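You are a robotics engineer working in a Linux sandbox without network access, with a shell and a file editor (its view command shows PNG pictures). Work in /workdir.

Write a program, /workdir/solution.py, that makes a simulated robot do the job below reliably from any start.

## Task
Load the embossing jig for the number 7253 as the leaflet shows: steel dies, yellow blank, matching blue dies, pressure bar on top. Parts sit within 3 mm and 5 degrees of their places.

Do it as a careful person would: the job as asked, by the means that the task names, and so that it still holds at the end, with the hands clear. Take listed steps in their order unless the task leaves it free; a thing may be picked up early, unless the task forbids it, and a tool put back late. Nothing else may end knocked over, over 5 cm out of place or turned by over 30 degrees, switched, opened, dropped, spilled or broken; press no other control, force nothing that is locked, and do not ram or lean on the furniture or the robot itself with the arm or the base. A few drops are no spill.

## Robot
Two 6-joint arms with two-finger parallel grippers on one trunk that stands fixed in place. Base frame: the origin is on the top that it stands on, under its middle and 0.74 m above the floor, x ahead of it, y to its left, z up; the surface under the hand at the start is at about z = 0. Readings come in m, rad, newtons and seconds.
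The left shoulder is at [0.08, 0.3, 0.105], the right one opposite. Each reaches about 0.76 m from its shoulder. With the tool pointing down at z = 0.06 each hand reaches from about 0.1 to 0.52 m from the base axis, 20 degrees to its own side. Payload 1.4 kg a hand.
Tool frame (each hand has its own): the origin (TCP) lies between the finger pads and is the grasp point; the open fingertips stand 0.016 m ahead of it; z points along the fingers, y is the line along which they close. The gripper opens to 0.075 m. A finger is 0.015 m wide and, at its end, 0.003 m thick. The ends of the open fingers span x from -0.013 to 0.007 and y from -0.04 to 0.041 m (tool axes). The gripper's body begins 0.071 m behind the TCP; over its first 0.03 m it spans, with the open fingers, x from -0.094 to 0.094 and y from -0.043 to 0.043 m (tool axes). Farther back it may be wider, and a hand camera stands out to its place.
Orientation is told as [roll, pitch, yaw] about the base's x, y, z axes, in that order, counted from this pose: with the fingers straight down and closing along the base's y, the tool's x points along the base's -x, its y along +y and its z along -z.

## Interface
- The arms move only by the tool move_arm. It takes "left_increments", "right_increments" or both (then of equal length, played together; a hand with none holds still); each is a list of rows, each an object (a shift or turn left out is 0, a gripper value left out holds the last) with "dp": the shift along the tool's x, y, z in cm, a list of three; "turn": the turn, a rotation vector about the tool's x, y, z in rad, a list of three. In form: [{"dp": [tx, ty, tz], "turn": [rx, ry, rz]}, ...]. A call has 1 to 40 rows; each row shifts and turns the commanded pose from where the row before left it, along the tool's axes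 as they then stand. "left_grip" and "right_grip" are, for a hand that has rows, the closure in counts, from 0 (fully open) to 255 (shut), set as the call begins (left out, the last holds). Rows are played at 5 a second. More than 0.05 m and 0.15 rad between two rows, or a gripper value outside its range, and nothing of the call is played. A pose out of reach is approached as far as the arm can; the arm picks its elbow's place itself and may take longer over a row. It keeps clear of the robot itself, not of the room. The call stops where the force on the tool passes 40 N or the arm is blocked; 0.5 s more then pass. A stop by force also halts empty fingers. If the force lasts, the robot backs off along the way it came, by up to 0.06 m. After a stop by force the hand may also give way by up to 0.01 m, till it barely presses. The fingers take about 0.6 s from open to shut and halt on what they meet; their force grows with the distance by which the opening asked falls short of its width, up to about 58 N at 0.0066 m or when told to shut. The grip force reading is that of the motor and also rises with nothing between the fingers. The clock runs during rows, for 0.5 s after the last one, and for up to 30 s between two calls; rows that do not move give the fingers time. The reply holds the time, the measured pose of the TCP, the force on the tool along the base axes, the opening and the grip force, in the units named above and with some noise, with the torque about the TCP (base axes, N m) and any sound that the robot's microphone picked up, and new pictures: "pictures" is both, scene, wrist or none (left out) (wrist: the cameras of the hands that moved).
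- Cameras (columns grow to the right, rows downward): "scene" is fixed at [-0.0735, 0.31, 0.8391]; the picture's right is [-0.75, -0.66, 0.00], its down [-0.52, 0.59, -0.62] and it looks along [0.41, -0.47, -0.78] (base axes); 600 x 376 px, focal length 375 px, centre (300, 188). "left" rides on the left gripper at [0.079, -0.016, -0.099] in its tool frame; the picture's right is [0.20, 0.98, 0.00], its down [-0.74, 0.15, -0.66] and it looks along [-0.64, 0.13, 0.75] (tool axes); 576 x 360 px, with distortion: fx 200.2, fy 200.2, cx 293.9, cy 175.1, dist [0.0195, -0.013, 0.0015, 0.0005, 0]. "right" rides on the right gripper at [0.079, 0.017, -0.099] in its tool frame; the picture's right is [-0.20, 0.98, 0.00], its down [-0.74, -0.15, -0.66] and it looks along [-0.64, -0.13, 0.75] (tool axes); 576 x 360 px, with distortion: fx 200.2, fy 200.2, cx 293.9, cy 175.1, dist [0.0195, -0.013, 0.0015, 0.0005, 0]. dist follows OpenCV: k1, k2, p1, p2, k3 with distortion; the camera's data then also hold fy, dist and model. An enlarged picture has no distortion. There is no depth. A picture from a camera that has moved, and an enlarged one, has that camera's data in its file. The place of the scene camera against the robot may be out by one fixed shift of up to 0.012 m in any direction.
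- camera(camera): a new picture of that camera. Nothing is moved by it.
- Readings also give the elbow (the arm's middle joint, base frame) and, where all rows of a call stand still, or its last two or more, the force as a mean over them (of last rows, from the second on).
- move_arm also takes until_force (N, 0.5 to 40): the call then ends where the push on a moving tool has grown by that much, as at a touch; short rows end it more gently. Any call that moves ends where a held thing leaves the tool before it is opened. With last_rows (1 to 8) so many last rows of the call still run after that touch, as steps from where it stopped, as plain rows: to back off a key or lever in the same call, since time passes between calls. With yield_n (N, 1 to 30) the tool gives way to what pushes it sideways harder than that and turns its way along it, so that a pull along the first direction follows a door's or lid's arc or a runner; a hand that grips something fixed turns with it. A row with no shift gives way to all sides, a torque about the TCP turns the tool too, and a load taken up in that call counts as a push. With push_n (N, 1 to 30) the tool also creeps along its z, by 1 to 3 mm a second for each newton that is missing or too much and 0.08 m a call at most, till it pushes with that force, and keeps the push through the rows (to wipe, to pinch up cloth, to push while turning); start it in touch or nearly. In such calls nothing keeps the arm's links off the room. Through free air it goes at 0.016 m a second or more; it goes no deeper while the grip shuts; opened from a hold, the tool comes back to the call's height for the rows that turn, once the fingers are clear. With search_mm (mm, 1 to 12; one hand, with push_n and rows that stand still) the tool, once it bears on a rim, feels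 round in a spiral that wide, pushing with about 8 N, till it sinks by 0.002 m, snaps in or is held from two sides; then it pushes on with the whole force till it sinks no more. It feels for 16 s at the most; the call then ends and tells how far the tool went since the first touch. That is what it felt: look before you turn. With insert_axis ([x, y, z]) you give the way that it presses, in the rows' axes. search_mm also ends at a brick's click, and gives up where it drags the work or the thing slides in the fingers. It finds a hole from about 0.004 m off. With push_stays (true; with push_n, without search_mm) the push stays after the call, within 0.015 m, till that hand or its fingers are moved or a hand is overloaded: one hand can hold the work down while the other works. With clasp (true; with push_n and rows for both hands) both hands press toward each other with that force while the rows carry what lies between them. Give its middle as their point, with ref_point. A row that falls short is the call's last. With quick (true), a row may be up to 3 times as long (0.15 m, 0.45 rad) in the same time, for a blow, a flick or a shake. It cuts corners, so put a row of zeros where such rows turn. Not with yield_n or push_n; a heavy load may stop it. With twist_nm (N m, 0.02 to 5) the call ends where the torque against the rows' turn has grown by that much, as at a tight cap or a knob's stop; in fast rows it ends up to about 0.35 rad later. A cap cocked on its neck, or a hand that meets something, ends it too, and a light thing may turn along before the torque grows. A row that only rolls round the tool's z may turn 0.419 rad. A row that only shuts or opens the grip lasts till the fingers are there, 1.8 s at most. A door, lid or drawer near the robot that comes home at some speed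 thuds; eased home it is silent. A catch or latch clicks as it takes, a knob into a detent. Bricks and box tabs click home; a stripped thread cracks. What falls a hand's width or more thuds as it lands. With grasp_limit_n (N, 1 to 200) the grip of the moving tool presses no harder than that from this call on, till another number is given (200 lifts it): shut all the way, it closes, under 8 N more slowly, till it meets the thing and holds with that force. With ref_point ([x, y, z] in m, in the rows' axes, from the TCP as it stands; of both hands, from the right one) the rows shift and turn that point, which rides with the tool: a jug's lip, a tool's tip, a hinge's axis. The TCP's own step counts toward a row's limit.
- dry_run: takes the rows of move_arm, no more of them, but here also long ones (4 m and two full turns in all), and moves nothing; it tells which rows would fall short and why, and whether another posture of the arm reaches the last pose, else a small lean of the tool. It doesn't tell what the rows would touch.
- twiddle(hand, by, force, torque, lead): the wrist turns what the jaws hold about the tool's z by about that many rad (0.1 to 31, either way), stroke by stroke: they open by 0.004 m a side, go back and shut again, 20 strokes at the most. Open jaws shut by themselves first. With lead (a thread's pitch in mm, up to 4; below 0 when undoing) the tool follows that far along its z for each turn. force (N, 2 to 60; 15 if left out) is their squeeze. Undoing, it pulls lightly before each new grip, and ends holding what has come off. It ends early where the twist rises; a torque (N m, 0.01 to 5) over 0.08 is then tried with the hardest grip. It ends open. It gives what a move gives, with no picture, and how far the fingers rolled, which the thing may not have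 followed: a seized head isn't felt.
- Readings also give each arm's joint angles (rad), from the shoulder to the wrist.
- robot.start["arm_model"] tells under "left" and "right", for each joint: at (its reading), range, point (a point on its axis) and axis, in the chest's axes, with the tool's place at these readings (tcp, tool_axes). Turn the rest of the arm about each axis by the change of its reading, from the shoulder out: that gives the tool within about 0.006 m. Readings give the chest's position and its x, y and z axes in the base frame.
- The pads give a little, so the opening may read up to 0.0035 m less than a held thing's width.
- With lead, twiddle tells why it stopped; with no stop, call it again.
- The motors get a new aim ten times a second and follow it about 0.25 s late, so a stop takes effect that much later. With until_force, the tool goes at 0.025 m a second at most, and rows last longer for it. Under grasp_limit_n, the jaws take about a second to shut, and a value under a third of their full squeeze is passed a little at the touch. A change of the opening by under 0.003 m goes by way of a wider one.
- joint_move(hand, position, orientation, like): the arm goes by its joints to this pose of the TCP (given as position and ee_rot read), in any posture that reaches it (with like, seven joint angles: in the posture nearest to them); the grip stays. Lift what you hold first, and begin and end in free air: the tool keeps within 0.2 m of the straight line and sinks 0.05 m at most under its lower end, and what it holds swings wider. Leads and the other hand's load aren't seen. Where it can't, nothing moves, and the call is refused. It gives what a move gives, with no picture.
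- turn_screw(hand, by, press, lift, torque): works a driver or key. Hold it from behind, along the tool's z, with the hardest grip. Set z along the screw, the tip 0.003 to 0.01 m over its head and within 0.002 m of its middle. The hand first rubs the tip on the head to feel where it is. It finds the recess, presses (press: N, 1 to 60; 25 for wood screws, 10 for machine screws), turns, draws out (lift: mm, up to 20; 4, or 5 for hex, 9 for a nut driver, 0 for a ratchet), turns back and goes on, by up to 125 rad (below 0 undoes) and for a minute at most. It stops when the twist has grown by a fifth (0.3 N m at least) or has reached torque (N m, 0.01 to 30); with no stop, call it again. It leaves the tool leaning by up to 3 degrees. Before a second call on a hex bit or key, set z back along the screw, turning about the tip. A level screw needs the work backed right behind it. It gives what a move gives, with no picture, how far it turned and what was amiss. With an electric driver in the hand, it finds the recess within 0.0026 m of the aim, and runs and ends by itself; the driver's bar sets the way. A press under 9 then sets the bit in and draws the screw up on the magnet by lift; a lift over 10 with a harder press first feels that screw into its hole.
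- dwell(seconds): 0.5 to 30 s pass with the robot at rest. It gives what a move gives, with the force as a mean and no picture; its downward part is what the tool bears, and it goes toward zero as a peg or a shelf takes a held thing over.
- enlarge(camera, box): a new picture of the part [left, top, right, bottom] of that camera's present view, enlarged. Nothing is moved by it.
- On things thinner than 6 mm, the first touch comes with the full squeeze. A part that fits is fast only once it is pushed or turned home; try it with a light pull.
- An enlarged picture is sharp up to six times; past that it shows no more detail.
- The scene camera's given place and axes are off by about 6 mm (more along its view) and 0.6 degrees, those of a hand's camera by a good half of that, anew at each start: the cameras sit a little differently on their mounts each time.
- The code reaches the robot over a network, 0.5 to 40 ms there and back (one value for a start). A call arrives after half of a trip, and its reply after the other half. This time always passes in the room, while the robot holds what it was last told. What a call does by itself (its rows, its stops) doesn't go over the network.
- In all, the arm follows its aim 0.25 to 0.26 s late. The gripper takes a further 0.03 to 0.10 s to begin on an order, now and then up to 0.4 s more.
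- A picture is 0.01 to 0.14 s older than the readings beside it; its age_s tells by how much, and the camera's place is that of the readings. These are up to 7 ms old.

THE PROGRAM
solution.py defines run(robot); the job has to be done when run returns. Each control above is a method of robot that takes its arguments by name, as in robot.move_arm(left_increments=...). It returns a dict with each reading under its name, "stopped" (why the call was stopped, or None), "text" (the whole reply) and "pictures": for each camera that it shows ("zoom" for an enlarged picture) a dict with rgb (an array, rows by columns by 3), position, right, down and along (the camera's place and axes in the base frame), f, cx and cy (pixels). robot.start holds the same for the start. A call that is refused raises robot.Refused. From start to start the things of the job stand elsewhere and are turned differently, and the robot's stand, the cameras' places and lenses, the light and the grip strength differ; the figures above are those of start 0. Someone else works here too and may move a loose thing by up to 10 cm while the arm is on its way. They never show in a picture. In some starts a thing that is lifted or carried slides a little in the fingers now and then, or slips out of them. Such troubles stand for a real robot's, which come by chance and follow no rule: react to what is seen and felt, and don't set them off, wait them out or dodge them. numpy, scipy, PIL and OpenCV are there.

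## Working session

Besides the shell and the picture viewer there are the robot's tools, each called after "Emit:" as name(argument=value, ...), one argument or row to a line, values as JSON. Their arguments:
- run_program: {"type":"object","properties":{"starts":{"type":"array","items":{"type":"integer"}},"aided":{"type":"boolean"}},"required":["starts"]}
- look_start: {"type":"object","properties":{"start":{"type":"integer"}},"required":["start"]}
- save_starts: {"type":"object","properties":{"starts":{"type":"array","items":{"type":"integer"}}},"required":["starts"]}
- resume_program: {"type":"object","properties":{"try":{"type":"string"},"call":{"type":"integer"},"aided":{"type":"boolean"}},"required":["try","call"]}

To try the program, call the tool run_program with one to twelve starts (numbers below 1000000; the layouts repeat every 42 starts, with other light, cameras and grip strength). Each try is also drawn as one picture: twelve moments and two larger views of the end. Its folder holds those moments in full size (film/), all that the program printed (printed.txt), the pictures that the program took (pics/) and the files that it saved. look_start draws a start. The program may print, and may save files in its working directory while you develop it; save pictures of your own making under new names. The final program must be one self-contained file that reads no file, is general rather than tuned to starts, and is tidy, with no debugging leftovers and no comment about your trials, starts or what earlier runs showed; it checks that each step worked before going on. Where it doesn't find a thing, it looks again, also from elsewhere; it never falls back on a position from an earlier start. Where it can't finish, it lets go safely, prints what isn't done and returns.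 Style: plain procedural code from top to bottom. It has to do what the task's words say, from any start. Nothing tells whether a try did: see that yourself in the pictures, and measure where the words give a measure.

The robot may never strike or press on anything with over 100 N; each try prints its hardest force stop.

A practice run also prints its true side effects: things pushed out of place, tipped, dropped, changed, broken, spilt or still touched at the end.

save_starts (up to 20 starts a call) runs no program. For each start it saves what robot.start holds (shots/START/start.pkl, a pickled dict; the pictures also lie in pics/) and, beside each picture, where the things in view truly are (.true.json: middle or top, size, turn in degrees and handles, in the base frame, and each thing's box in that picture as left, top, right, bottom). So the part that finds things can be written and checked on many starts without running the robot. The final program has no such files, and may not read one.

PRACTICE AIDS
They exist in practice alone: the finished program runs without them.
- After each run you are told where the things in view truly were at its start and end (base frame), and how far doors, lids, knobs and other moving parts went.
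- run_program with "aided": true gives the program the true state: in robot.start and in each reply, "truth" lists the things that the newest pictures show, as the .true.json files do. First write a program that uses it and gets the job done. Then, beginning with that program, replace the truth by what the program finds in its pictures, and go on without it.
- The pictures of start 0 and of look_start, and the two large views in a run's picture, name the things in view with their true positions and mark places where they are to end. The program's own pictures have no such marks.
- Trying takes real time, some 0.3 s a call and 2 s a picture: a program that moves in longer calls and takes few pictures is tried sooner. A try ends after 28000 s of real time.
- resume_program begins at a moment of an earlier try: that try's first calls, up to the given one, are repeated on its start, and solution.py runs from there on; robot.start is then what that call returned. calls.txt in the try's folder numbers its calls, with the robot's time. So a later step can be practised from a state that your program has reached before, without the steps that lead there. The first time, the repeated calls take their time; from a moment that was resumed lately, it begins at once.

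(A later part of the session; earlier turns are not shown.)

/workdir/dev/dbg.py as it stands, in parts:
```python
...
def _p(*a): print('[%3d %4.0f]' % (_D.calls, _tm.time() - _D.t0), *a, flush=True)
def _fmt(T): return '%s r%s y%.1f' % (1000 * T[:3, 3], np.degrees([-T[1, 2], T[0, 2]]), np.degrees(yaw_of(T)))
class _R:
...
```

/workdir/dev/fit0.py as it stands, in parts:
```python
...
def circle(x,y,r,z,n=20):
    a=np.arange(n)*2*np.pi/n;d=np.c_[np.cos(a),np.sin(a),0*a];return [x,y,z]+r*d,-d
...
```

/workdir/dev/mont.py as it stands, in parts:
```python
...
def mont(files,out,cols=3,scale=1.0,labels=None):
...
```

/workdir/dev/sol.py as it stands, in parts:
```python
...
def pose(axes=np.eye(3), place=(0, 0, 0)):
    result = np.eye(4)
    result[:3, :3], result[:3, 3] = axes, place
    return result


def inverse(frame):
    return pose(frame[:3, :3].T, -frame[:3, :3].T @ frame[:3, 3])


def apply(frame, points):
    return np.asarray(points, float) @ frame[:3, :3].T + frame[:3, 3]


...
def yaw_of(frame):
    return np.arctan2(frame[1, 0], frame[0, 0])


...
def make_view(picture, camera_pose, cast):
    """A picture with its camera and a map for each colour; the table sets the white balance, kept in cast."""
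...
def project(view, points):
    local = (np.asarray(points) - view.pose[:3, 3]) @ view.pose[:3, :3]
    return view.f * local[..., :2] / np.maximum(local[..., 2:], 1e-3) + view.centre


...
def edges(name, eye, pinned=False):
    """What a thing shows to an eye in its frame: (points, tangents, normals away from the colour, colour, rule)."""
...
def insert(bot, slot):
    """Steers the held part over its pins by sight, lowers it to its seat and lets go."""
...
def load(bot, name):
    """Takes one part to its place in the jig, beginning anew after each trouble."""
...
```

```bash
cd /workdir/dev; cat src/f_run.py
```

```text
# ---------------------------------------------------------------- picking up

IN_HAND = [0.003, 0.006, 0.004, 0.08, 0.03, 0.03]
ON_PINS = [0.004, 0.004, 0.004, 0.04, 0.04, 0.04]


def find(bot, name):
    if name not in bot.things:
        scan(bot, 'scene')
    if name not in bot.things:
        sweep(bot, [name], ROUNDS)
    if name not in bot.things:
        raise Trouble(f'the {name} is nowhere to be seen')


def sight(bot, hand, name, doubt, teach=False):
    """Measures a part from close by; where it no longer lies as last seen, looks round for it."""
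    guess, kind = bot.things[name], kind_of(name)
    view = look(bot, hand, apply(guess, corners(name, 0.006 + doubt)))
    found = fit_thing(bot, [view], name, guess, ON_TABLE, doubt)
    known = found.quality > 0.5
    if known and kind in ('steel', 'blue'):
        agreement, seen, frame = read_digit(view, kind, found.pose)
        known = agreement > 0.6 and seen == name and np.allclose(frame, found.pose)
    if not known:
        del bot.things[name]
        scan(bot, hand)
        if name not in bot.things or distance(bot.things[name], guess) > 0.02:
            raise Trouble(f'the {name} does not lie where it was seen')
        return
    frame = found.pose
    if teach and abs(frame[2, 3] - rest_height(name)) < 0.008:
        frame = learn(bot, hand, name, found, rest_height(name))
    bot.things[name] = lying(*frame[:3, 3], yaw_of(frame))


def lift(bot, hand, height):
    """Raises the hand, straight up as far as the arm reaches."""
    here = tool_pose(bot, hand)
    move(bot, hand, [within_reach(bot, hand, raised(here, height * s)) for s in (0.1, 0.4, 0.7, 1)], step=0.008)


def see_held(bot, views=None):
    """Measures how the part lies in the fingers."""
    held = bot.held
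    tool = tool_pose(bot, held.hand)
    if opening(bot, held.hand) < 0.01:
        bot.held = None
        bot.things.pop(held.name, None)
        raise Trouble(f'the {held.name} has slipped out of the fingers')
    views = views or [look(bot, held.hand, apply(tool @ held.pose, corners(held.name, 0.015)))]
    best = fit(views, held.name, tool @ held.pose, IN_HAND, 0.004)
    if best.quality < 0.6:
        for x, z, pitch, yaw in SLIDES:
            guess = tool @ pose(ry(pitch), [x, 0, z]) @ held.pose @ pose(rz(yaw))
            best = max(best, fit(views, held.name, guess, IN_HAND, 0.005), key=lambda found: found.quality)
    if best.quality < 0.35:
        raise Trouble(f'the {held.name} cannot be made out in the fingers')
    held.pose = inverse(tool) @ best.pose


SLIDES = ([(x, 0, 0, 0) for x in (-0.008, 0.008)] + [(0, 0.005, 0, 0)] + [(0, 0, pitch, 0) for pitch in (-0.3, -0.15, 0.15, 0.3)]
          + [(0, 0, 0, yaw) for yaw in (-0.5, -0.25, 0.25, 0.5)])


def pick(bot, name):
    hand, grasp = choose_grasp(bot, name)
    planned = bot.things[name]
    travel(bot, hand, within_reach(bot, hand, raised(planned @ grasp.tool, 0.04)), grasp.wide)
    sight(bot, hand, name, 0.012, teach=True)
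    if distance(bot.things[name], planned) > 0.025 or np.cos(yaw_of(bot.things[name]) - yaw_of(planned)) < 0.98:
        raise Trouble(f'the {name} has been moved')
    settle(bot, hand, raised(bot.things[name] @ grasp.tool, 0.02), 0.0015)
    sight(bot, hand, name, 0.004)
    bot.failed.append((name, hand, grasp))
    for _ in range(3):
        move(bot, hand, [bot.things[name] @ grasp.tool], step=0.005, rest=2)
        sight(bot, hand, name, 0.003)
        miss = (inverse(bot.things[name] @ grasp.tool) @ tool_pose(bot, hand))[:3, 3]
        if np.linalg.norm(miss * [0.6, 0.6, 1]) < 0.0012:
            break
    if np.linalg.norm(miss) > 0.005:
        raise Trouble(f'the fingers have not got down beside the {name}')
    in_tool = inverse(tool_pose(bot, hand)) @ bot.things[name]
    grip(bot, hand, 0.0, grasp_limit_n=30 if name == 'blank' else 200)
    if not grasp.span - 0.006 < opening(bot, hand) < grasp.wide - 0.002:
        grip(bot, hand, grasp.wide)
        raise Trouble(f'the fingers have missed the {name}')
    in_tool[1, 3] = 0
    bot.held = SimpleNamespace(name=name, hand=hand, pose=in_tool, span=grasp.span)
    lift(bot, hand, 0.028)
    see_held(bot)
    bot.failed.pop()


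# ---------------------------------------------------------------- putting down

def let_go(bot, extra):
    """Opens the fingers by a little and takes them up and away."""
    held = bot.held
    bot.things[held.name] = tool_pose(bot, held.hand) @ held.pose
    grip(bot, held.hand, opening(bot, held.hand) + 0.002 + extra)
    bot.held = None
    lift(bot, held.hand, 0.035)


def set_aside(bot):
    """Puts the held part on a free place of the table from which it can go on to the jig."""
    held, refused = bot.held, []
    for place in resting_places(bot, held.hand, held.name, held.pose)[:200]:
        if len(refused) > 5:
            break
        if any(distance(place, other) < 0.06 for other in refused):
            continue
        path = route(bot, held.hand, tool_pose(bot, held.hand), raised(place @ inverse(held.pose), 0.035), held.span,
                     held.name, held.pose)
        refused.append(place)
        if not path or not clear_of_robot(bot, held.hand, path + [place @ inverse(held.pose)]):
            continue
        travel(bot, held.hand, path[-1])
        see_held(bot)
        settle(bot, held.hand, raised(place @ inverse(held.pose), 0.008), 0.003)
        move(bot, held.hand, [raised(place @ inverse(held.pose), -0.003)], step=0.004, rest=2, free=False)
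        if (tool_pose(bot, held.hand) @ held.pose)[2, 3] > 0.006:
            lift(bot, held.hand, 0.03)
            continue
        let_go(bot, 0.014)
        frame = bot.things[held.name]
        bot.things[held.name] = lying(*frame[:2, 3], 0, yaw_of(frame))
        return
    raise Trouble(f'there is no free place for the {held.name}')


def see_work(bot, hand, name, frame, doubt):
    """Measures the jig, with a part at this pose on or over it; returns the views."""
    views = [look(bot, hand, apply(frame, corners(name, 0.018))),
             look(bot, hand, apply(bot.things['jig'], corners('jig', 0.015)))]
    bot.things[name] = frame
    found = fit_thing(bot, views, 'jig', bot.things['jig'], [0.01, 0.01, 0.004, 0.008, 0.008, 0.03], doubt)
    if found.quality < 0.45:
        del bot.things['jig']
        scan(bot, hand)
        raise Trouble('the jig does not stand where it was seen')
    bot.things['jig'] = learn(bot, hand, 'jig', found, 0) if doubt > 0.005 else found.pose
    for view in views:
        view.pose = tool_pose(bot, hand) @ bot.arms[hand].mount
    return views


def misfit_on(bot, name, slot, frame):
    """How far the ends of a part at this pose lie beside their places, and how high it is over its seat."""
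    ends = np.array([[0, y, 0] for y, _ in HOLES.get(kind_of(name), [(0.075, 0), (-0.075, 0)])])
    off = apply(inverse(bot.things['jig'] @ slot) @ frame, ends) - ends
    return np.linalg.norm(off[:, :2] * ([1, 0.5] if name == 'blank' else 1), axis=1).max(), off[:, 2]


def see_both(bot, slot, doubt=0.004):
    held = bot.held
    views = see_work(bot, held.hand, held.name, tool_pose(bot, held.hand) @ held.pose, doubt)
    see_held(bot, views[:1])
    return misfit_on(bot, held.name, slot, tool_pose(bot, held.hand) @ held.pose)


def insert(bot, slot):
    """Steers the held part over its pins by sight, lowers it to its seat and lets go."""
    held = bot.held
    name, hand, lever = held.name, held.hand, SIZE[kind_of(held.name)][1] / 2.4
    depth, low = pin_top(name) - slot[2, 3], 0.007 if name == 'bar' else 0.0045
    travel(bot, hand, over_slot(bot, name, slot, held.pose, 0.014))
    see_both(bot, slot, 0.012)
    for _ in range(4):
        for _ in range(5):
            settle(bot, hand, over_slot(bot, name, slot, held.pose, low), 0.0006, lever)
            if see_both(bot, slot)[0] < 0.0008:
                break
        move(bot, hand, [over_slot(bot, name, slot, held.pose, -0.008)], step=0.002, rest=2, free=False)
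        if see_both(bot, slot)[1].max() < depth - 0.003:
            break
        move(bot, hand, [over_slot(bot, name, slot, held.pose, low + 0.003)], step=0.004, free=False)
    else:
        raise Trouble(f'the {name} does not find its pins')
    for extra in (0.003, 0.009):
        move(bot, hand, [over_slot(bot, name, slot, held.pose, -depth - extra)], step=0.004, rest=2, free=False)
        if misfit_on(bot, name, slot, tool_pose(bot, hand) @ held.pose)[1].mean() < 0.002:
            break
    move(bot, hand, [raised(tool_pose(bot, hand), -0.0005)], free=False)
    let_go(bot, 0.005)


def check_seat(bot, hand, name, slot):
    """Notes the part as loaded if it is seen to sit in its place."""
    views = see_work(bot, hand, name, bot.things['jig'] @ slot, 0.004)
    found = fit_thing(bot, views[:1], name, bot.things[name], ON_PINS, 0.006)
    beside, above = misfit_on(bot, name, slot, found.pose)
    if found.quality < 0.35 or beside > 0.003 or abs(above).max() > 0.003:
        bot.things[name] = found.pose
        raise Trouble(f'the {name} does not sit in its place')
    bot.loaded[name] = slot
    del bot.things[name]


# ---------------------------------------------------------------- the job

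def load(bot, name):
    """Takes one part to its place in the jig, beginning anew after each trouble."""
    for _ in range(10):
        try:
            find(bot, 'jig')
            if not bot.held:
                find(bot, name)
                pick(bot, name)
            hand = bot.held.hand
            place = slot_for(bot, hand, name, bot.held.pose)
            if place is None:
                set_aside(bot)
                continue
            insert(bot, place[1])
            check_seat(bot, hand, name, place[1])
            return True
        except Trouble as trouble:
            print(f'{name}: {trouble}.')
            for hand in HANDS:
                if not bot.arms[hand].parked and tool_pose(bot, hand)[2, 3] < 0.07:
                    lift(bot, hand, 0.03)
    return False


def run(robot):
    bot = new_bot(robot)
    survey(bot)
    for name in ORDER:
        if not load(bot, name):
            break
    for hand in HANDS:
        park(bot, hand)
    missing = [name for name in ORDER if name not in bot.loaded]
    print('Not done: ' + ', '.join(missing) + '.' if missing else 'The jig is loaded.')
```

```bash
cd /workdir/runs/010_start1; ls -la . | head -30; ls pics | wc -l; grep -v "   fit" printed.txt | head -60 | cut -c1-220
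```

```text
total 438168
drwxr-xr-x  4 agent agent      4096 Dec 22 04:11 .
drwxr-xr-x 17 agent agent      4096 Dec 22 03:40 ..
-rw-r--r--  1 agent agent     36919 Jan  1  1970 calls.txt
drwxr-xr-x  2 agent agent      4096 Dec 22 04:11 film
-rw-r--r--  1 agent agent   1705402 Jan  1  1970 film.png
-rw-r--r--  1 agent agent      9849 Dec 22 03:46 floor.png
-rw-r--r--  1 agent agent 445781201 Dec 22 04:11 log.pkl
drwxr-xr-x  2 agent agent    131072 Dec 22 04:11 pics
-rw-r--r--  1 agent agent    291152 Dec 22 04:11 printed.txt
-rw-r--r--  1 agent agent     70624 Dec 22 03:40 solution.py
-rw-r--r--  1 agent agent    612623 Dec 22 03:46 state_steel7.pkl
3240
The left camera has not seen its fingertips; its place is taken as given.
[ 15   22] mount left [ 78.4 -17.5 -99.1]
The right camera has not seen its fingertips; its place is taken as given.
[ 31   46] mount right [ 79.2  16.8 -98.8]
[166  205] calib left [ 0.9 -0.9 -0.3  0.6 -1.7  1.5  0.9 -0.1] [326.5 -20.2   2.3] r[0.6 0.6] y-109.0
[181  236] calib right [ 0.3 -0.  -0.  -1.   0.4  1.4 -0.1 -0. ] [329.9 -20.5   1.1] r[-0.1  0.2] y-108.9
[289  350]   thing jig [329.9 -20.5   1.1] r[-0.1  0.2] y-108.9
[289  350]   thing blank [486.8 135.5   1.8] r[0.1 0.4] y174.9
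[289  350]   thing steel 5 [285.7 180.5 -11.1] r[0.3 1.3] y178.2
[289  350]   thing steel 7 [256.3 269.6  -9.1] r[0.4 1.4] y-28.8
[289  350]   thing steel 2 [417.6 292.  -12.2] r[0.9 0.9] y-111.8
[289  350]   thing steel 3 [132.4   6.5  -8.4] r[0.1 0.7] y43.5
[289  350]   thing bar [ 527.2 -145.3   -1.9] r[ 0.1 -0.7] y13.9
[289  350]   thing blue 2 [ 492.4 -356.6   -3.9] r[-0.3 -0.2] y80.4
[289  350]   thing blue 7 [ 393.8 -286.3    1.7] r[0.5 0.2] y-156.6
[289  350]   thing blue 5 [ 440.4 -436.7   -8.2] r[-0.7 -0.1] y43.3
[289  350]   thing blue 3 [ 236.2 -307.1   -7.6] r[-0.8  0.3] y-96.5
[289  350] survey found 11
[289  350] === LOAD steel 7 call 289
[291  354] GRASP steel 7 left cost 0.0 span 32 z-axis [   0.    0. -100.] at [256.3 269.6  -9.1] r[0.4 1.4] y-28.8
steel 7: the steel 7 does not lie where it was seen.
[459  526] GRASP steel 7 left cost 0.0 span 32 z-axis [   0.    0. -100.] at [256.3 269.7  -8.6] r[0.3 1.5] y-28.8
steel 7: the steel 7 does not lie where it was seen.
[624  679] GRASP steel 7 left cost 0.0 span 32 z-axis [   0.    0. -100.] at [257.3 269.9  -9. ] r[0.3 1.5] y-28.7
steel 7: the steel 7 does not lie where it was seen.
[790  842] GRASP steel 7 left cost 0.0 span 32 z-axis [   0.    0. -100.] at [256.7 270.   -9.5] r[0.3 1.5] y-28.8
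steel 7: the steel 7 does not lie where it was seen.
[956 1007] GRASP steel 7 left cost 0.0 span 32 z-axis [   0.    0. -100.] at [256.1 269.6  -8.4] r[0.3 1.5] y-28.9
steel 7: the steel 7 does not lie where it was seen.
[1121 1172] GRASP steel 7 left cost 0.0 span 32 z-axis [   0.    0. -100.] at [257.  269.1  -9.3] r[0.2 1.4] y-28.8
steel 7: the steel 7 does not lie where it was seen.
[1290 1335] GRASP steel 7 left cost 0.0 span 32 z-axis [   0.    0. -100.] at [256.5 269.5  -9.1] r[0.2 1.5] y-28.8
steel 7: the steel 7 does not lie where it was seen.
[1460 1495] GRASP steel 7 left cost 0.0 span 32 z-axis [   0.    0. -100.] at [256.7 269.6  -8.4] r[0.3 1.4] y-28.8
steel 7: the steel 7 does not lie where it was seen.
[1637 1670] GRASP steel 7 left cost 0.0 span 32 z-axis [   0.    0. -100.] at [256.6 269.6  -8.8] r[0.3 1.5] y-28.8
steel 7: the steel 7 does not lie where it was seen.
[1805 1838] GRASP steel 7 left cost 0.0 span 32 z-axis [   0.    0. -100.] at [257.1 269.1  -9.1] r[0.3 1.4] y-28.8
steel 7: the steel 7 does not lie where it was seen.
Not done: steel 7, steel 2, steel 5, steel 3, blank, blue 7, blue 2, blue 5, blue 3, bar.
[1810 1848] end
```

```bash
cd /workdir/runs/010_start1; head -120 printed.txt | cut -c1-150
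```

```text
The left camera has not seen its fingertips; its place is taken as given.
[ 15   22] mount left [ 78.4 -17.5 -99.1]
The right camera has not seen its fingertips; its place is taken as given.
[ 31   46] mount right [ 79.2  16.8 -98.8]
[ 34   50]    fit jig q0.45 229 [325.1 -44.5   1.2] r[-0.6  0.8] y71.3 moved [-0.7  1.2  1.2]
[ 34   50]    fit jig q0.78 393 [323.  -37.    9.2] r[-1.3  0.1] y-108.7 moved [-2.8  8.7  9.2]
[ 35   51]    fit blank q0.93 154 [491.1 126.9  21.7] r[-0.1 -1.1] y175.7 moved [-2.4  0.1  3.7]
[ 35   51]    fit blank q0.51 84 [501.2 114.6   0.2] r[ 0. -0.] y175.7 moved [-0.3 -4.   0.2]
[ 36   52]    fit bar q0.98 295 [ 520.2 -142.1    4.9] r[-0.8 -0.3] y14.1 moved [-3.4  5.5  4.9]
[ 37   53]    fit steel 3 q0.09 19 [ -15.3 -672.    -0.1] r[0. 0.] y118.3 moved [-3.3 -0.  -0.1]
[ 37   53]    fit steel 7 q0.10 21 [ -18.9 -670.9    0. ] r[-0.   0.1] y-57.4 moved [-3.6  1.1  0.2]
[ 38   54]    fit steel 5 q0.11 23 [ -32.1 -663.9   -0. ] r[0. 0.] y-148.0 moved [-2.1 -1.9 -0. ]
[ 38   54]    fit steel 5 q0.10 22 [ -32.1 -664.    -0. ] r[0. 0.] y-148.3 moved [-0.  -0.1 -0. ]
[ 39   54]    fit steel 3 q0.08 16 [  27.3 -627.4   -0. ] r[0. 0.] y161.9 moved [ 1.3  0.6 -0. ]
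[ 39   54]    fit steel 3 q0.08 17 [  27.4 -627.4   -0. ] r[0. 0.] y161.8 moved [0. 0. 0.]
[ 40   55]    fit steel 3 q0.08 16 [  26.7 -627.3    0. ] r[ 0. -0.] y-168.0 moved [-1.3 -3.3  0. ]
[ 40   55]    fit steel 3 q0.08 16 [  26.7 -627.3    0.1] r[-0. -0.] y-167.9 moved [-0.  0.  0.]
[ 41   56]    fit steel 7 q0.06 13 [  33.7 -586.    -0. ] r[0. 0.] y-166.4 moved [ 0.7 -0.  -0. ]
[ 41   56]    fit steel 7 q0.05 11 [  33.8 -585.9   -0.1] r[ 0. -0.] y-166.4 moved [ 0.1  0.1 -0.1]
[ 42   57]    fit steel 5 q0.02 5 [  58.5 -599.    -0. ] r[-0.  0.] y-68.8 moved [-0.5  1.  -0. ]
[ 42   57]    fit steel 5 q0.04 8 [  58.1 -598.9    0.1] r[-0.  0.] y110.8 moved [-0.3  0.1  0.1]
[ 43   58]    fit steel 7 q0.06 12 [  29.8 -579.1   -0. ] r[ 0. -0.] y18.8 moved [-0.2 -0.1 -0. ]
[ 43   58]    fit steel 7 q0.05 11 [  29.9 -578.9    0. ] r[ 0. -0.] y18.5 moved [0.1 0.2 0. ]
[ 44   59]    fit steel 5 q0.10 21 [  67.8 -536.9   -0.3] r[0. 0.] y-107.0 moved [ 1.8 -1.9 -0.3]
[ 44   59]    fit steel 5 q0.12 26 [  68.1 -536.1   -0.5] r[0.  0.1] y-108.5 moved [ 0.3  0.7 -0.1]
[ 45   60]    fit steel 3 q0.15 33 [  45.8 -542.6    0. ] r[-0.  0.] y168.0 moved [ 0.8 -1.6  0. ]
[ 45   60]    fit steel 5 q0.16 34 [  46.  -541.8   -0. ] r[0. 0.] y-12.0 moved [ 0.2  0.8 -0. ]
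[ 46   61]    fit steel 7 q0.08 16 [ 910.7 -506.2   -0.2] r[ 0. -0.] y-44.9 moved [-7.3 -0.2 -0.2]
[ 46   61]    fit steel 7 q0.09 17 [ 910.4 -505.9   -0.2] r[ 0. -0.] y-45.0 moved [-0.3  0.3 -0. ]
[ 47   62]    fit steel 5 q0.06 12 [ 908.  -489.8    0. ] r[ 0. -0.] y159.1 moved [-0.   2.2  0. ]
[ 47   62]    fit steel 5 q0.05 11 [ 907.6 -489.6   -0. ] r[ 0. -0.] y157.1 moved [-0.3  0.2 -0. ]
[ 48   63]    fit steel 7 q0.01 3 [ 927.4 -468.4    0.2] r[-0.1 -0.1] y44.0 moved [ 0.4 -2.4  0.2]
[ 48   63]    fit steel 3 q0.04 8 [ 928.9 -468.9    0.3] r[-0.1 -0.1] y44.5 moved [ 1.5 -0.4  0.1]
[ 49   64]    fit steel 5 q0.06 12 [  72.3 -481.5    0.2] r[-0.  0.] y95.1 moved [-1.7 -1.5  0.2]
[ 49   64]    fit steel 7 q0.11 24 [  71.1 -480.5    0.3] r[-0.   0.1] y-88.6 moved [-1.2  1.   0.1]
[ 50   65]    fit steel 5 q0.03 7 [ 889.2 -471.7    0. ] r[ 0. -0.] y96.2 moved [ 1.2 -0.7  0. ]
[ 50   65]    fit steel 7 q0.03 6 [ 887.5 -472.9   -0. ] r[0. 0.] y-81.4 moved [-1.7 -1.2 -0. ]
[ 51   66]    fit steel 5 q0.04 9 [ 824.5 -465.4   -0.1] r[-0. -0.] y-102.4 moved [-3.5  1.6 -0.1]
[ 51   66]    fit steel 7 q0.06 12 [ 824.9 -466.    -0.1] r[-0.  0.] y-98.0 moved [ 0.3 -0.6  0. ]
[ 52   67]    fit steel 5 q0.03 7 [  35.2 -455.4    0. ] r[ 0. -0.] y-150.8 moved [-1.8 -1.4  0. ]
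[ 52   67]    fit steel 5 q0.05 11 [  34.7 -455.6   -0. ] r[0. 0.] y-151.7 moved [-0.5 -0.2 -0. ]
[ 53   68]    fit steel 5 q0.04 8 [  55.7 -450.     0.1] r[-0.  0.] y170.6 moved [-1.3 -3.   0.1]
[ 53   68]    fit steel 5 q0.06 13 [  55.1 -450.1    0.1] r[-0.  0.] y-8.8 moved [-0.6 -0.   0. ]
[ 54   68]    fit steel 5 q0.08 18 [ 815.  -406.9    0.1] r[ 0. -0.] y142.7 moved [ 1.  -1.9  0.1]
[ 54   68]    fit steel 2 q0.08 18 [ 814.2 -406.3    0. ] r[ 0. -0.] y-37.2 moved [-0.8  0.6 -0. ]
[ 55   69]    fit steel 3 q0.19 41 [ 974.1 -393.     0.4] r[ 0.  -0.3] y-175.3 moved [ 0.1 -1.   0.4]
[ 55   69]    fit steel 5 q0.24 53 [ 973.6 -392.6    0.9] r[ 0.  -0.5] y-175.3 moved [-0.6  0.3  0.5]
[ 56   70]    fit steel 5 q0.07 15 [ 793.5 -390.9   -0. ] r[-0. -0.] y-51.3 moved [ 2.5  1.1 -0. ]
[ 56   70]    fit steel 5 q0.13 28 [ 796.  -392.7    0.1] r[ 0. -0.] y137.0 moved [ 2.5 -1.7  0.2]
[ 57   71]    fit steel 7 q0.16 33 [ 830.9 -380.8   -0.2] r[-0.  0.] y-106.8 moved [-1.1  1.2 -0.2]
[ 57   71]    fit steel 7 q0.15 30 [ 831.1 -380.8   -0.2] r[-0.  0.] y-106.4 moved [ 0.2  0.  -0.1]
[ 58   72]    fit steel 7 q0.13 27 [ 937.5 -369.5    0.2] r[-0.1 -0.1] y-120.1 moved [-0.5 -0.5  0.2]
[ 58   72]    fit steel 7 q0.18 36 [ 937.8 -369.3    0.2] r[-0.1  0.1] y-123.4 moved [ 0.3  0.1 -0. ]
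[ 59   73]    fit steel 3 q0.07 14 [ 801.7 -346.3   -0. ] r[-0.  0.] y163.1 moved [-2.3 -0.3 -0. ]
[ 59   73]    fit steel 7 q0.09 19 [ 800.9 -346.8   -0.1] r[-0.  0.] y165.3 moved [-0.8 -0.5 -0.1]
[ 60   74]    fit steel 7 q0.14 28 [ 846.7 -337.9   -0.2] r[ 0. -0.] y-112.4 moved [-4.3  1.1 -0.2]
[ 60   74]    fit steel 7 q0.11 22 [ 846.1 -337.4   -0.3] r[ 0. -0.] y-115.2 moved [-0.5  0.4 -0.1]
[ 61   75]    fit steel 3 q0.06 13 [ 802.9 -345.9   -0.1] r[ 0. -0.] y161.7 moved [-1.1  0.1 -0.1]
[ 61   75]    fit steel 3 q0.06 12 [ 803.  -345.8   -0.1] r[ 0.1 -0. ] y161.5 moved [ 0.1  0.1 -0.1]
[ 62   76]    fit steel 5 q0.18 40 [ 972.6 -341.8    0.4] r[-0.  -0.3] y-177.3 moved [0.6 2.2 0.4]
[ 62   76]    fit steel 5 q0.17 36 [ 972.4 -341.5    0.7] r[ 0.  -0.5] y-177.3 moved [-0.2  0.3  0.3]
[ 63   77]    fit steel 7 q0.17 33 [ 813.8 -299.6   -0.1] r[0.1 0. ] y-15.1 moved [-0.2  0.4 -0.1]
[ 63   77]    fit steel 7 q0.16 32 [ 813.9 -298.6    0.1] r[0. 0.] y-15.1 moved [0.1 0.9 0.1]
[ 64   78]    fit steel 5 q0.12 26 [ 663.5 -301.6    0. ] r[-0. -0.] y-179.3 moved [-0.5 -0.6  0. ]
[ 64   78]    fit steel 5 q0.12 27 [ 663.5 -301.5    0. ] r[-0.  -0.1] y-179.3 moved [0. 0. 0.]
[ 65   79]    fit steel 5 q0.12 26 [ 812.6 -287.1    0.1] r[-0.1  0. ] y174.5 moved [-0.4 -0.1  0.1]
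[ 65   79]    fit steel 5 q0.12 27 [ 812.4 -286.7    0.1] r[-0.1  0. ] y175.2 moved [-0.2  0.4  0. ]
[ 66   80]    fit steel 3 q0.15 32 [ 974.  -281.3    0. ] r[ 0. -0.] y0.9 moved [ 2.  -1.3  0. ]
[ 66   80]    fit steel 3 q0.15 33 [ 974.  -281.3   -0. ] r[-0.   0.1] y0.9 moved [ 0. -0. -0.]
[ 67   81]    fit steel 5 q0.12 27 [ 663.5 -301.6   -0. ] r[ 0. -0.] y-179.2 moved [-0.5  0.4 -0. ]
[ 67   81]    fit steel 5 q0.13 28 [ 663.5 -301.6    0. ] r[-0. -0.] y-179.3 moved [-0.  0.  0.]
[ 68   82]    fit steel 7 q0.17 34 [ 652.8 -266.3   -0.2] r[ 0. -0.] y53.2 moved [ 0.8 -0.3 -0.2]
[ 68   82]    fit steel 5 q0.16 36 [ 652.9 -266.5   -0.4] r[ 0. -0.] y53.2 moved [ 0.1 -0.1 -0.1]
[ 69   83]    fit steel 5 q0.09 20 [ 812.7 -287.1   -0.2] r[0.1 0. ] y174.6 moved [-0.3 -0.1 -0.2]
[ 69   83]    fit steel 5 q0.12 26 [ 812.7 -287.2   -0.2] r[0.1 0. ] y175.1 moved [-0. -0. -0.]
[ 70   84]    fit steel 5 q0.09 20 [ 813.7 -283.3    0. ] r[-0.  0.] y174.1 moved [ 0.7 -1.3  0. ]
[ 70   84]    fit steel 5 q0.10 22 [ 813.8 -283.     0. ] r[-0.   0.1] y173.3 moved [0.2 0.3 0. ]
[ 71   85]    fit steel 5 q0.05 11 [ 609.9 -252.6   -0.1] r[ 0. -0.] y93.3 moved [-0.1  1.4 -0.1]
[ 71   85]    fit steel 5 q0.11 24 [ 609.8 -252.3   -0.1] r[-0. -0.] y-89.6 moved [-0.1  0.3  0. ]
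[ 72   86]    fit steel 7 q0.17 35 [ 662.9 -255.1   -0.1] r[ 0.1 -0. ] y-179.2 moved [-1.1 -0.1 -0.1]
[ 72   86]    fit steel 7 q0.17 35 [ 663.1 -255.2   -0.3] r[0.2 0. ] y-179.1 moved [ 0.2 -0.1 -0.2]
[ 73   86]    fit steel 3 q0.16 35 [ 936.7 -230.8   -0. ] r[-0. -0.] y65.5 moved [-1.3  0.2 -0. ]
[ 73   86]    fit steel 2 q0.16 35 [ 936.5 -230.6    0.2] r[-0.1 -0.1] y65.3 moved [-0.2  0.2  0.2]
[ 74   87]    fit steel 2 q0.16 34 [ 973.1 -232.1    0. ] r[-0.  0.] y0.8 moved [ 2.1 -1.1  0. ]
[ 74   87]    fit steel 2 q0.14 30 [ 973.  -231.9    0.1] r[-0.1 -0.1] y-179.2 moved [-0.1  0.2  0.1]
[ 75   88]    fit steel 2 q0.15 33 [ 971.7 -231.4    0.1] r[ 0.  -0.1] y-2.2 moved [ 0.7 -0.4  0.1]
[ 75   88]    fit steel 2 q0.13 28 [ 971.7 -230.3    0.5] r[-0.1 -0.3] y176.8 moved [0.  1.2 0.4]
[ 76   89]    fit steel 7 q0.28 56 [ 805.4 -213.1   -0.1] r[0.  0.1] y-14.7 moved [ 1.4 -1.1 -0.1]
[ 76   89]    fit steel 7 q0.29 58 [ 805.4 -213.2   -0.1] r[0.1 0.2] y-14.6 moved [ 0.  -0.1 -0.1]
[ 77   90]    fit steel 5 q0.16 34 [ 920.1 -215.7    0.3] r[-0.1 -0.1] y-169.4 moved [1.1 0.3 0.3]
[ 77   90]    fit steel 5 q0.11 24 [ 919.9 -214.9    0.5] r[-0.1 -0.2] y-169.8 moved [-0.2  0.8  0.2]
[ 78   92]    fit steel 5 q0.03 6 [ 281.9 -205.1    0.1] r[ 0. -0.] y-164.5 moved [-0.1 -5.1  0.1]
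[ 78   92]    fit steel 3 q0.03 6 [ 281.9 -205.5    0.1] r[ 0. -0.] y-165.2 moved [ 0.  -0.4 -0. ]
[ 79   93]    fit steel 5 q0.15 32 [ 817.7 -165.9    0. ] r[ 0. -0.] y165.7 moved [ 1.7 -1.9  0. ]
[ 79   93]    fit steel 5 q0.15 33 [ 817.9 -165.5    0.1] r[-0. -0.] y165.1 moved [0.2 0.4 0.1]
[ 80   94]    fit steel 3 q0.13 27 [ 971.2 -184.5    0. ] r[ 0. -0.] y177.4 moved [ 1.2 -0.5  0. ]
[ 80   94]    fit steel 3 q0.14 29 [ 971.2 -184.5    0.1] r[ 0.  -0.1] y177.5 moved [-0.1  0.   0.1]
[ 81   95]    fit steel 7 q0.17 34 [ 662.  -178.9   -0.1] r[ 0.1 -0. ] y0.8 moved [-0.   0.1 -0.1]
[ 81   95]    fit steel 7 q0.17 33 [ 662.  -179.    -0.1] r[ 0. -0.] y0.8 moved [-0.  -0.1  0. ]
[ 82   96]    fit steel 2 q0.15 33 [ 970.  -150.2    0.6] r[-0.1 -0.2] y-2.4 moved [ 1.  -0.2  0.6]
[ 82   96]    fit steel 2 q0.18 39 [ 969.9 -150.1    0.8] r[-0.2 -0.2] y-2.7 moved [-0.1  0.1  0.2]
[ 83   97]    fit steel 5 q0.04 9 [ 608.4 -141.9   -0. ] r[0.1 0. ] y99.1 moved [ 0.4 -0.9 -0. ]
[ 83   97]    fit steel 5 q0.04 8 [ 608.4 -141.7    0. ] r[0. 0.] y100.5 moved [0.  0.1 0.1]
[ 84   98]    fit steel 3 q0.15 33 [ 811.8 -150.5   -0. ] r[0. 0.] y-18.8 moved [-1.2  0.5 -0. ]
[ 84   98]    fit steel 3 q0.15 33 [ 811.6 -150.3    0.3] r[-0.1  0.1] y-19.0 moved [-0.2  0.2  0.3]
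[ 85   99]    fit steel 7 q0.08 17 [ 647.6 -116.4    0.2] r[-0.1 -0.1] y154.9 moved [-0.4 -0.4  0.2]
[ 85   99]    fit steel 7 q0.09 19 [ 647.8 -116.3    0.4] r[-0.1 -0. ] y157.4 moved [0.2 0.1 0.2]
[ 86  100]    fit steel 7 q0.23 47 [ 825.3 -107.6   -1. ] r[0.3 0.4] y-14.9 moved [ 1.3 -0.6 -1. ]
[ 86  100]    fit steel 5 q0.23 51 [ 826.2 -108.4   -2. ] r[0.4 1.2] y-14.9 moved [ 0.9 -0.9 -1. ]
[ 87  101]    fit steel 7 q0.10 21 [ 648.6 -116.7    0.2] r[-0.1  0. ] y157.3 moved [ 0.6 -0.7  0.2]
[ 87  101]    fit steel 7 q0.09 18 [ 648.6 -116.5    0.4] r[-0.1 -0. ] y156.8 moved [0.1 0.2 0.2]
[ 88  102]    fit steel 3 q0.18 38 [971.  -95.9  -0.1] r[ 0.1 -0.1] y-179.0 moved [ 2.   0.1 -0.1]
[ 88  102]    fit steel 5 q0.19 41 [971.1 -95.9  -0.2] r[ 0.1 -0.2] y-178.9 moved [ 0.1  0.  -0.1]
[ 89  103]    fit steel 5 q0.14 30 [943.4 -84.2   0.1] r[-0. -0.] y-48.8 moved [ 0.4 -1.2  0.1]
[ 89  103]    fit steel 5 q0.13 28 [942.9 -83.8   0.4] r[-0.1 -0. ] y-49.7 moved [-0.5  0.3  0.3]
[ 90  104]    fit steel 7 q0.12 24 [812.5 -98.9  -0.2] r[-0.1  0.1] y96.1 moved [ 1.5 -1.9 -0.2]
[ 90  104]    fit steel 2 q0.18 39 [ 813.5 -100.4   -0.5] r[-0.1  0.2] y98.6 moved [ 1.  -1.5 -0.3]
[ 91  105]    fit steel 5 q0.20 44 [ 825.4 -102.4   -0. ] r[ 0.1 -0.2] y169.6 moved [ 1.4 -0.4 -0. ]
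[ 91  105]    fit steel 5 q0.22 47 [ 825.8 -102.5   -0.2] r[-0.   0.1] y167.7 moved [ 0.5 -0.1 -0.2]
[ 92  106]    fit steel 5 q0.11 24 [608.8 -74.2   0. ] r[-0.1 -0.1] y-104.3 moved [ 0.8 -0.2  0. ]
```

```bash
cd /workdir/runs/010_start1; grep "fit jig" printed.txt | head -24 | cut -c1-150; sed -n '/=== LOAD steel 7/,+12p' printed.txt | cut -c1-150; ls pics | head -40 | tr '\n' ' '; df -h /workdir | tail -1; cd /workdir/dev; python3 - <<'E'
import json,glob
for f in glob.glob('/workdir/shots/1/pics/*scene*.true.json'):
    t=json.load(open(f))
    for x in (t if isinstance(t,list) else t.get('things',t)): print(x)
E
```

```text
[ 34   50]    fit jig q0.45 229 [325.1 -44.5   1.2] r[-0.6  0.8] y71.3 moved [-0.7  1.2  1.2]
[ 34   50]    fit jig q0.78 393 [323.  -37.    9.2] r[-1.3  0.1] y-108.7 moved [-2.8  8.7  9.2]
[153  176]    fit jig q0.40 201 [330.8 -14.5  -9.3] r[ 3.4 -1.7] y-109.6 moved [ 1.6 -2.9 -9.3]
[154  177]    fit jig q0.85 427 [332.4 -15.1 -12.5] r[ 1.8 -0.7] y-110.6 moved [ 1.6 -0.6 -3.2]
[156  180]    fit jig q0.52 167 [327.7 -25.2   4.4] r[ 0.7 -0.7] y-110.1 moved [-2.5  0.7  4.4]
[157  181]    fit jig q0.86 279 [328.3 -25.6   2.8] r[ 0.5 -0.3] y-110.3 moved [ 0.6 -0.4 -1.5]
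[160  192]    fit jig q0.49 193 [324.8 -37.5  -3.3] r[-0.8  0.3] y-110.3 moved [-0.5  0.8 -3.3]
[161  193]    fit jig q0.80 320 [324.  -35.3   1.1] r[0.1 0.9] y-110.1 moved [-0.8  2.2  4.4]
[163  196]    fit jig q0.44 211 [329.8 -32.6 -10.4] r[-1.1  0.8] y-109.9 moved [  2.   -5.7 -10.4]
[164  197]    fit jig q0.80 385 [325.9 -21.3   3.1] r[0.5 0.6] y-109.0 moved [-3.9 11.4 13.6]
[168  209]    fit jig q0.41 188 [322.9 -25.6  -9.6] r[1.4 1.9] y-109.6 moved [ 0.7  0.2 -9.6]
[169  210]    fit jig q0.90 408 [322.2 -25.7  -8.3] r[0.9 1.9] y-109.7 moved [-0.7 -0.1  1.2]
[171  213]    fit jig q0.36 118 [327.6 -18.    3.9] r[ 1.9 -1.2] y-108.8 moved [-3.1 -1.3  3.9]
[172  214]    fit jig q0.82 271 [327.7 -17.2   3.1] r[1.6 1.2] y-108.9 moved [ 0.1  0.7 -0.8]
[175  223]    fit jig q0.59 220 [328.7 -20.7   2.6] r[ 0.4 -2.1] y-109.2 moved [-1.  -2.7  2.6]
[176  224]    fit jig q0.83 321 [329.1 -21.6   6.3] r[0.4 0.4] y-109.1 moved [ 0.4 -0.9  3.7]
[178  227]    fit jig q0.54 243 [333.  -14.4  -7.3] r[ 0.2 -0.4] y-109.2 moved [ 1.   4.  -7.3]
[179  228]    fit jig q0.88 403 [330.4 -21.2   2.3] r[-0.1  0.2] y-109.0 moved [-2.6 -6.8  9.6]
[289  350] === LOAD steel 7 call 289
[291  354] GRASP steel 7 left cost 0.0 span 32 z-axis [   0.    0. -100.] at [256.3 269.6  -9.1] r[0.4 1.4] y-28.8
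[293  358]    fit steel 7 q0.29 50 [256.7 261.3  -0.5] r[0.5 1.5] y-29.5 moved [ 0.4 -8.2  8.6]
steel 7: the steel 7 does not lie where it was seen.
[297  363]    fit steel 3 q0.11 24 [  -3.4 -764.1   -0.1] r[0. 0.] y102.1 moved [ 0.6 -0.1 -0.1]
[297  363]    fit steel 3 q0.11 24 [  -3.1 -764.3   -0.2] r[0. 0.] y105.6 moved [ 0.2 -0.1 -0.1]
[298  363]    fit steel 7 q0.05 10 [  32.5 -700.2   -0.1] r[0. 0.] y1.2 moved [ 0.5  3.8 -0.1]
[298  363]    fit steel 3 q0.05 11 [  29.8 -698.8   -0.2] r[0.1 0. ] y-176.2 moved [-2.7  1.4 -0.1]
[299  364]    fit steel 5 q0.06 12 [  28.2 -699.7   -0.1] r[0.1 0. ] y5.7 moved [-2.8 -0.7 -0.1]
[299  364]    fit steel 7 q0.06 13 [  27.3 -701.     0. ] r[0. 0.] y7.9 moved [-0.9 -1.4  0.1]
[300  365]    fit steel 7 q0.04 8 [  52.9 -673.3    0.1] r[0. 0.] y2.5 moved [-0.1 -4.3  0.1]
[300  365]    fit steel 7 q0.05 10 [  53.6 -673.3    0.1] r[ 0. -0.] y5.7 moved [ 0.7  0.  -0. ]
[301  367]    fit steel 7 q0.06 13 [  37.3 -649.    -0.1] r[ 0. -0.] y40.1 moved [ 2.3  1.  -0.1]
000_left.json 000_left.png 000_right.json 000_right.png 000_scene.json 000_scene.png 004_zoom.json 004_zoom.png 006_zoom.json 006_zoom.png 008_zoom.json 008_zoom.png 011_zoom.json 011_zoom.png 013_zoom.json 013_zoom.png 015_zoom.json 015_zoom.png 018_zoom.json 018_zoom.png 023_zoom.json 023_zoom.png 025_zoom.json 025_zoom.png 027_zoom.json 027_zoom.png 030_zoom.json 030_zoom.png 032_zoom.json 032_zoom.png 034_zoom.json 034_zoom.png 037_zoom.json 037_zoom.png 039_zoom.json 039_zoom.png 040_zoom.json 040_zoom.png 041_zoom.json 041_zoom.png /dev/vda        252G  3.2G   79G   4% /
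{'name': 'embossing jig', 'centre': [0.324, -0.024, 0.036], 'size': [0.29, 0.1, 0.071], 'yaw': -109.0, 'tilt': 0, 'foot_top_z': [0.0, 0.071], 'box': [218, 146, 317, 225]}
{'name': 'plate blank', 'centre': [0.491, 0.138, 0.019], 'size': [0.22, 0.045, 0.001], 'yaw': -95.0, 'tilt': 0, 'foot_top_z': [0.018, 0.019], 'box': [176, 198, 206, 224]}
{'name': 'pressure bar', 'centre': [0.517, -0.129, 0.007], 'size': [0.26, 0.018, 0.014], 'yaw': 104.0, 'tilt': 0, 'foot_top_z': [0.0, 0.014], 'box': [197, 112, 216, 193]}
{'name': 'steel die', 'centre': [0.263, 0.272, 0.008], 'size': [0.032, 0.068, 0.016], 'yaw': -29.0, 'tilt': 0, 'foot_top_z': [0.0, 0.016], 'box': [240, 312, 274, 342]}
{'name': 'steel die', 'centre': [0.424, 0.293, 0.008], 'size': [0.032, 0.068, 0.016], 'yaw': -112.0, 'tilt': 0, 'foot_top_z': [0.0, 0.016], 'box': [164, 299, 197, 333]}
{'name': 'steel die', 'centre': [0.292, 0.183, 0.008], 'size': [0.032, 0.068, 0.016], 'yaw': 178.0, 'tilt': 0, 'foot_top_z': [0.0, 0.016]}
{'name': 'steel die', 'centre': [0.138, 0.006, 0.008], 'size': [0.032, 0.068, 0.016], 'yaw': 43.0, 'tilt': 0, 'foot_top_z': [0.0, 0.016], 'box': [329, 208, 357, 239]}
{'name': 'nylon die', 'centre': [0.391, -0.295, 0.007], 'size': [0.032, 0.068, 0.014], 'yaw': -157.0, 'tilt': 0, 'foot_top_z': [0.0, 0.014], 'box': [264, 102, 279, 124]}
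{'name': 'nylon die', 'centre': [0.486, -0.36, 0.007], 'size': [0.032, 0.068, 0.014], 'yaw': 80.0, 'tilt': 0, 'foot_top_z': [0.0, 0.014], 'box': [232, 83, 258, 100]}
{'name': 'nylon die', 'centre': [0.436, -0.434, 0.007], 'size': [0.032, 0.068, 0.014], 'yaw': 43.0, 'tilt': 0, 'foot_top_z': [0.0, 0.014], 'box': [259, 69, 279, 87]}
{'name': 'nylon die', 'centre': [0.232, -0.304, 0.007], 'size': [0.032, 0.068, 0.014], 'yaw': -97.0, 'tilt': 0, 'foot_top_z': [0.0, 0.014], 'box': [315, 111, 342, 129]}
{'name': 'wooden batten', 'centre': [0.491, 0.138, 0.009], 'size': [0.16, 0.024, 0.018], 'yaw': -95.0, 'tilt': 0, 'foot_top_z': [0.0, 0.018]}
{'name': 'reflective tape roll', 'centre': [0.61, 0.43, 0.013], 'size': [0.076, 0.076, 0.025], 'yaw': -180.0, 'tilt': 0, 'foot_top_z': [0.0, 0.025], 'box': [34, 340, 82, 376]}
{'name': 'reflective tape roll', 'centre': [0.62, -0.46, 0.013], 'size': [0.076, 0.076, 0.025], 'yaw': 180.0, 'tilt': 0, 'foot_top_z': [0.0, 0.025], 'box': [199, 49, 224, 72]}
{'name': 'reflective tape roll', 'centre': [0.71, 0.38, 0.013], 'size': [0.076, 0.076, 0.025], 'yaw': 180.0, 'tilt': 0, 'foot_top_z': [0.0, 0.025], 'box': [3, 304, 50, 346]}
{'name': 'reflective tape roll', 'centre': [0.62, 0.55, 0.013], 'size': [0.076, 0.076, 0.025], 'yaw': -180.0, 'tilt': 0, 'foot_top_z': [0.0, 0.025]}
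```

```bash
cd /workdir/runs/010_start1; head -40 calls.txt | cut -c1-120; ls pics | grep png | awk -F_ '{print $1}' | sort -n | sed -n '1,30p;250,275p' | tr '\n' ' '; cat /workdir/dev/mont.py
```

```text
1 2.5 s move_arm
2 8.7 s move_arm
3 8.7 s enlarge
4 10.4 s move_arm
5 10.4 s enlarge
6 12.6 s move_arm
7 12.6 s enlarge
8 16.7 s move_arm
9 16.7 s enlarge
10 19.3 s move_arm
11 19.3 s enlarge
12 21.5 s move_arm
13 21.5 s enlarge
14 24.2 s move_arm
15 24.2 s enlarge
16 26.4 s move_arm
17 28.9 s move_arm
18 35.0 s move_arm
19 35.0 s enlarge
20 36.8 s move_arm
21 36.8 s enlarge
22 38.9 s move_arm
23 38.9 s enlarge
24 43.1 s move_arm
25 43.1 s enlarge
26 45.6 s move_arm
27 45.6 s enlarge
28 47.8 s move_arm
29 47.8 s enlarge
30 50.5 s move_arm
31 50.5 s enlarge
32 52.7 s move_arm
33 52.7 s enlarge
34 52.8 s enlarge
35 53.0 s enlarge
36 53.2 s enlarge
37 53.4 s enlarge
38 53.6 s enlarge
39 53.8 s enlarge
40 53.9 s enlarge
000 000 000 004 006 008 011 013 015 018 023 025 027 030 032 034 037 039 040 041 042 043 044 045 046 047 048 049 050 051 310 315 316 318 319 320 321 322 323 324 326 327 328 329 330 331 332 333 334 335 336 337 338 339 340 341 import sys,cv2,numpy as np
def mont(files,out,cols=3,scale=1.0,labels=None):
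    ims=[cv2.imread(f) if isinstance(f,str) else f for f in files]
    ims=[cv2.resize(i,None,fx=scale,fy=scale,interpolation=cv2.INTER_AREA if scale<1 else cv2.INTER_CUBIC) for i in ims]
    h=max(i.shape[0] for i in ims);w=max(i.shape[1] for i in ims)
    rows=(len(ims)+cols-1)//cols
    M=np.zeros((rows*h,cols*w,3),np.uint8)
    for k,i in enumerate(ims):
        r,c=divmod(k,cols); M[r*h:r*h+i.shape[0],c*w:c*w+i.shape[1]]=i
        t=labels[k] if labels else (files[k][-28:] if isinstance(files[k],str) else str(k))
        cv2.putText(M,t,(c*w+3,r*h+12),0,0.4,(0,255,255),1)
    cv2.imwrite(out,M)
if __name__=='__main__':
    mont(sys.argv[4:],sys.argv[1],int(sys.argv[2]),float(sys.argv[3]))
```

```bash
cd /workdir/dev; cat > ld.py <<'E'
import pickle, cv2, numpy as np, sol
from sol import *
np.set_printoptions(precision=1, suppress=True, linewidth=170)
def fmt(T): return '%s r%s y%.1f' % (1000 * T[:3, 3], np.degrees([-T[1, 2], T[0, 2]]), np.degrees(yaw_of(T)))
def load_log(path):
    L=pickle.load(open(path,'rb'))
    return {d['id']:d for k,d in L if k=='view'}, [d for k,d in L if k=='fit']
def view(d, pose_=None):
    rgb=cv2.imdecode(d['rgb'],1)
    v=make_view(dict(rgb=rgb,f=d['f'],cx=d['centre'][0],cy=d['centre'][1]), d['pose'] if pose_ is None else pose_, d['cast'].copy())
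    v.clear=cv2.imdecode(d['clear'],0).astype(np.float32); v.id=d['id']
    return v
def draw(v,name=None,frame=None,riders={},scale=1,mask=True,screens={}):
    im=cv2.resize(v.rgb[...,::-1].astype(np.uint8),None,fx=scale,fy=scale,interpolation=cv2.INTER_CUBIC)
    if mask:
        c=cv2.findContours((cv2.resize(v.clear,None,fx=scale,fy=scale)<0.5).astype(np.uint8),cv2.RETR_LIST,cv2.CHAIN_APPROX_SIMPLE)[0]
        cv2.drawContours(im,c,-1,(255,0,255),1)
    if name:
        for piece,where in {name:frame,**{p:frame@s for p,s in riders.items()}}.items():
            for pts,t,n,col,rule in edges(piece,apply(inverse(where),v.pose[:3,3]),piece!=name):
                if not len(pts): continue
                for p in project(v,apply(where,pts)):
                    if abs(p).max()<1e4: cv2.circle(im,(int(p[0]*scale*16-8),int(p[1]*scale*16-8)),12,{'rim':(0,0,255),'foot':(0,255,255),'crease':(255,255,0),'hole':(0,255,0),'pin':(255,0,255)}[rule],-1,cv2.LINE_AA,4)
    return im
E
python3 - <<'E'
import pickle
L=pickle.load(open('/workdir/runs/010_start1/log.pkl','rb'))
keep=[]
for k,d in L:
    if k=='view' and d['id']>300: break
    keep.append((k,d))
pickle.dump(keep,open('/workdir/dev/log010.pkl','wb'))
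E
rm /workdir/runs/010_start1/log.pkl; rm -rf /workdir/runs/010_start1/pics
python3 - <<'E'
import sys; sys.path.insert(0,'/workdir/dev')
from ld import *
from mont import mont
V,F=load_log('/workdir/dev/log010.pkl')
ids=[3,5,7,19,21,23]
mont([draw(view(V[i])) for i in ids],'/workdir/dev/o1.png',3,0.9,[str(i) for i in ids])
f=[f for f in F if f['views']==[293]][0]
mont([draw(view(V[293]),f['name'],f['pose'],scale=2)],'/workdir/dev/o2.png',1,1)
E
```

```text
(no output)
```

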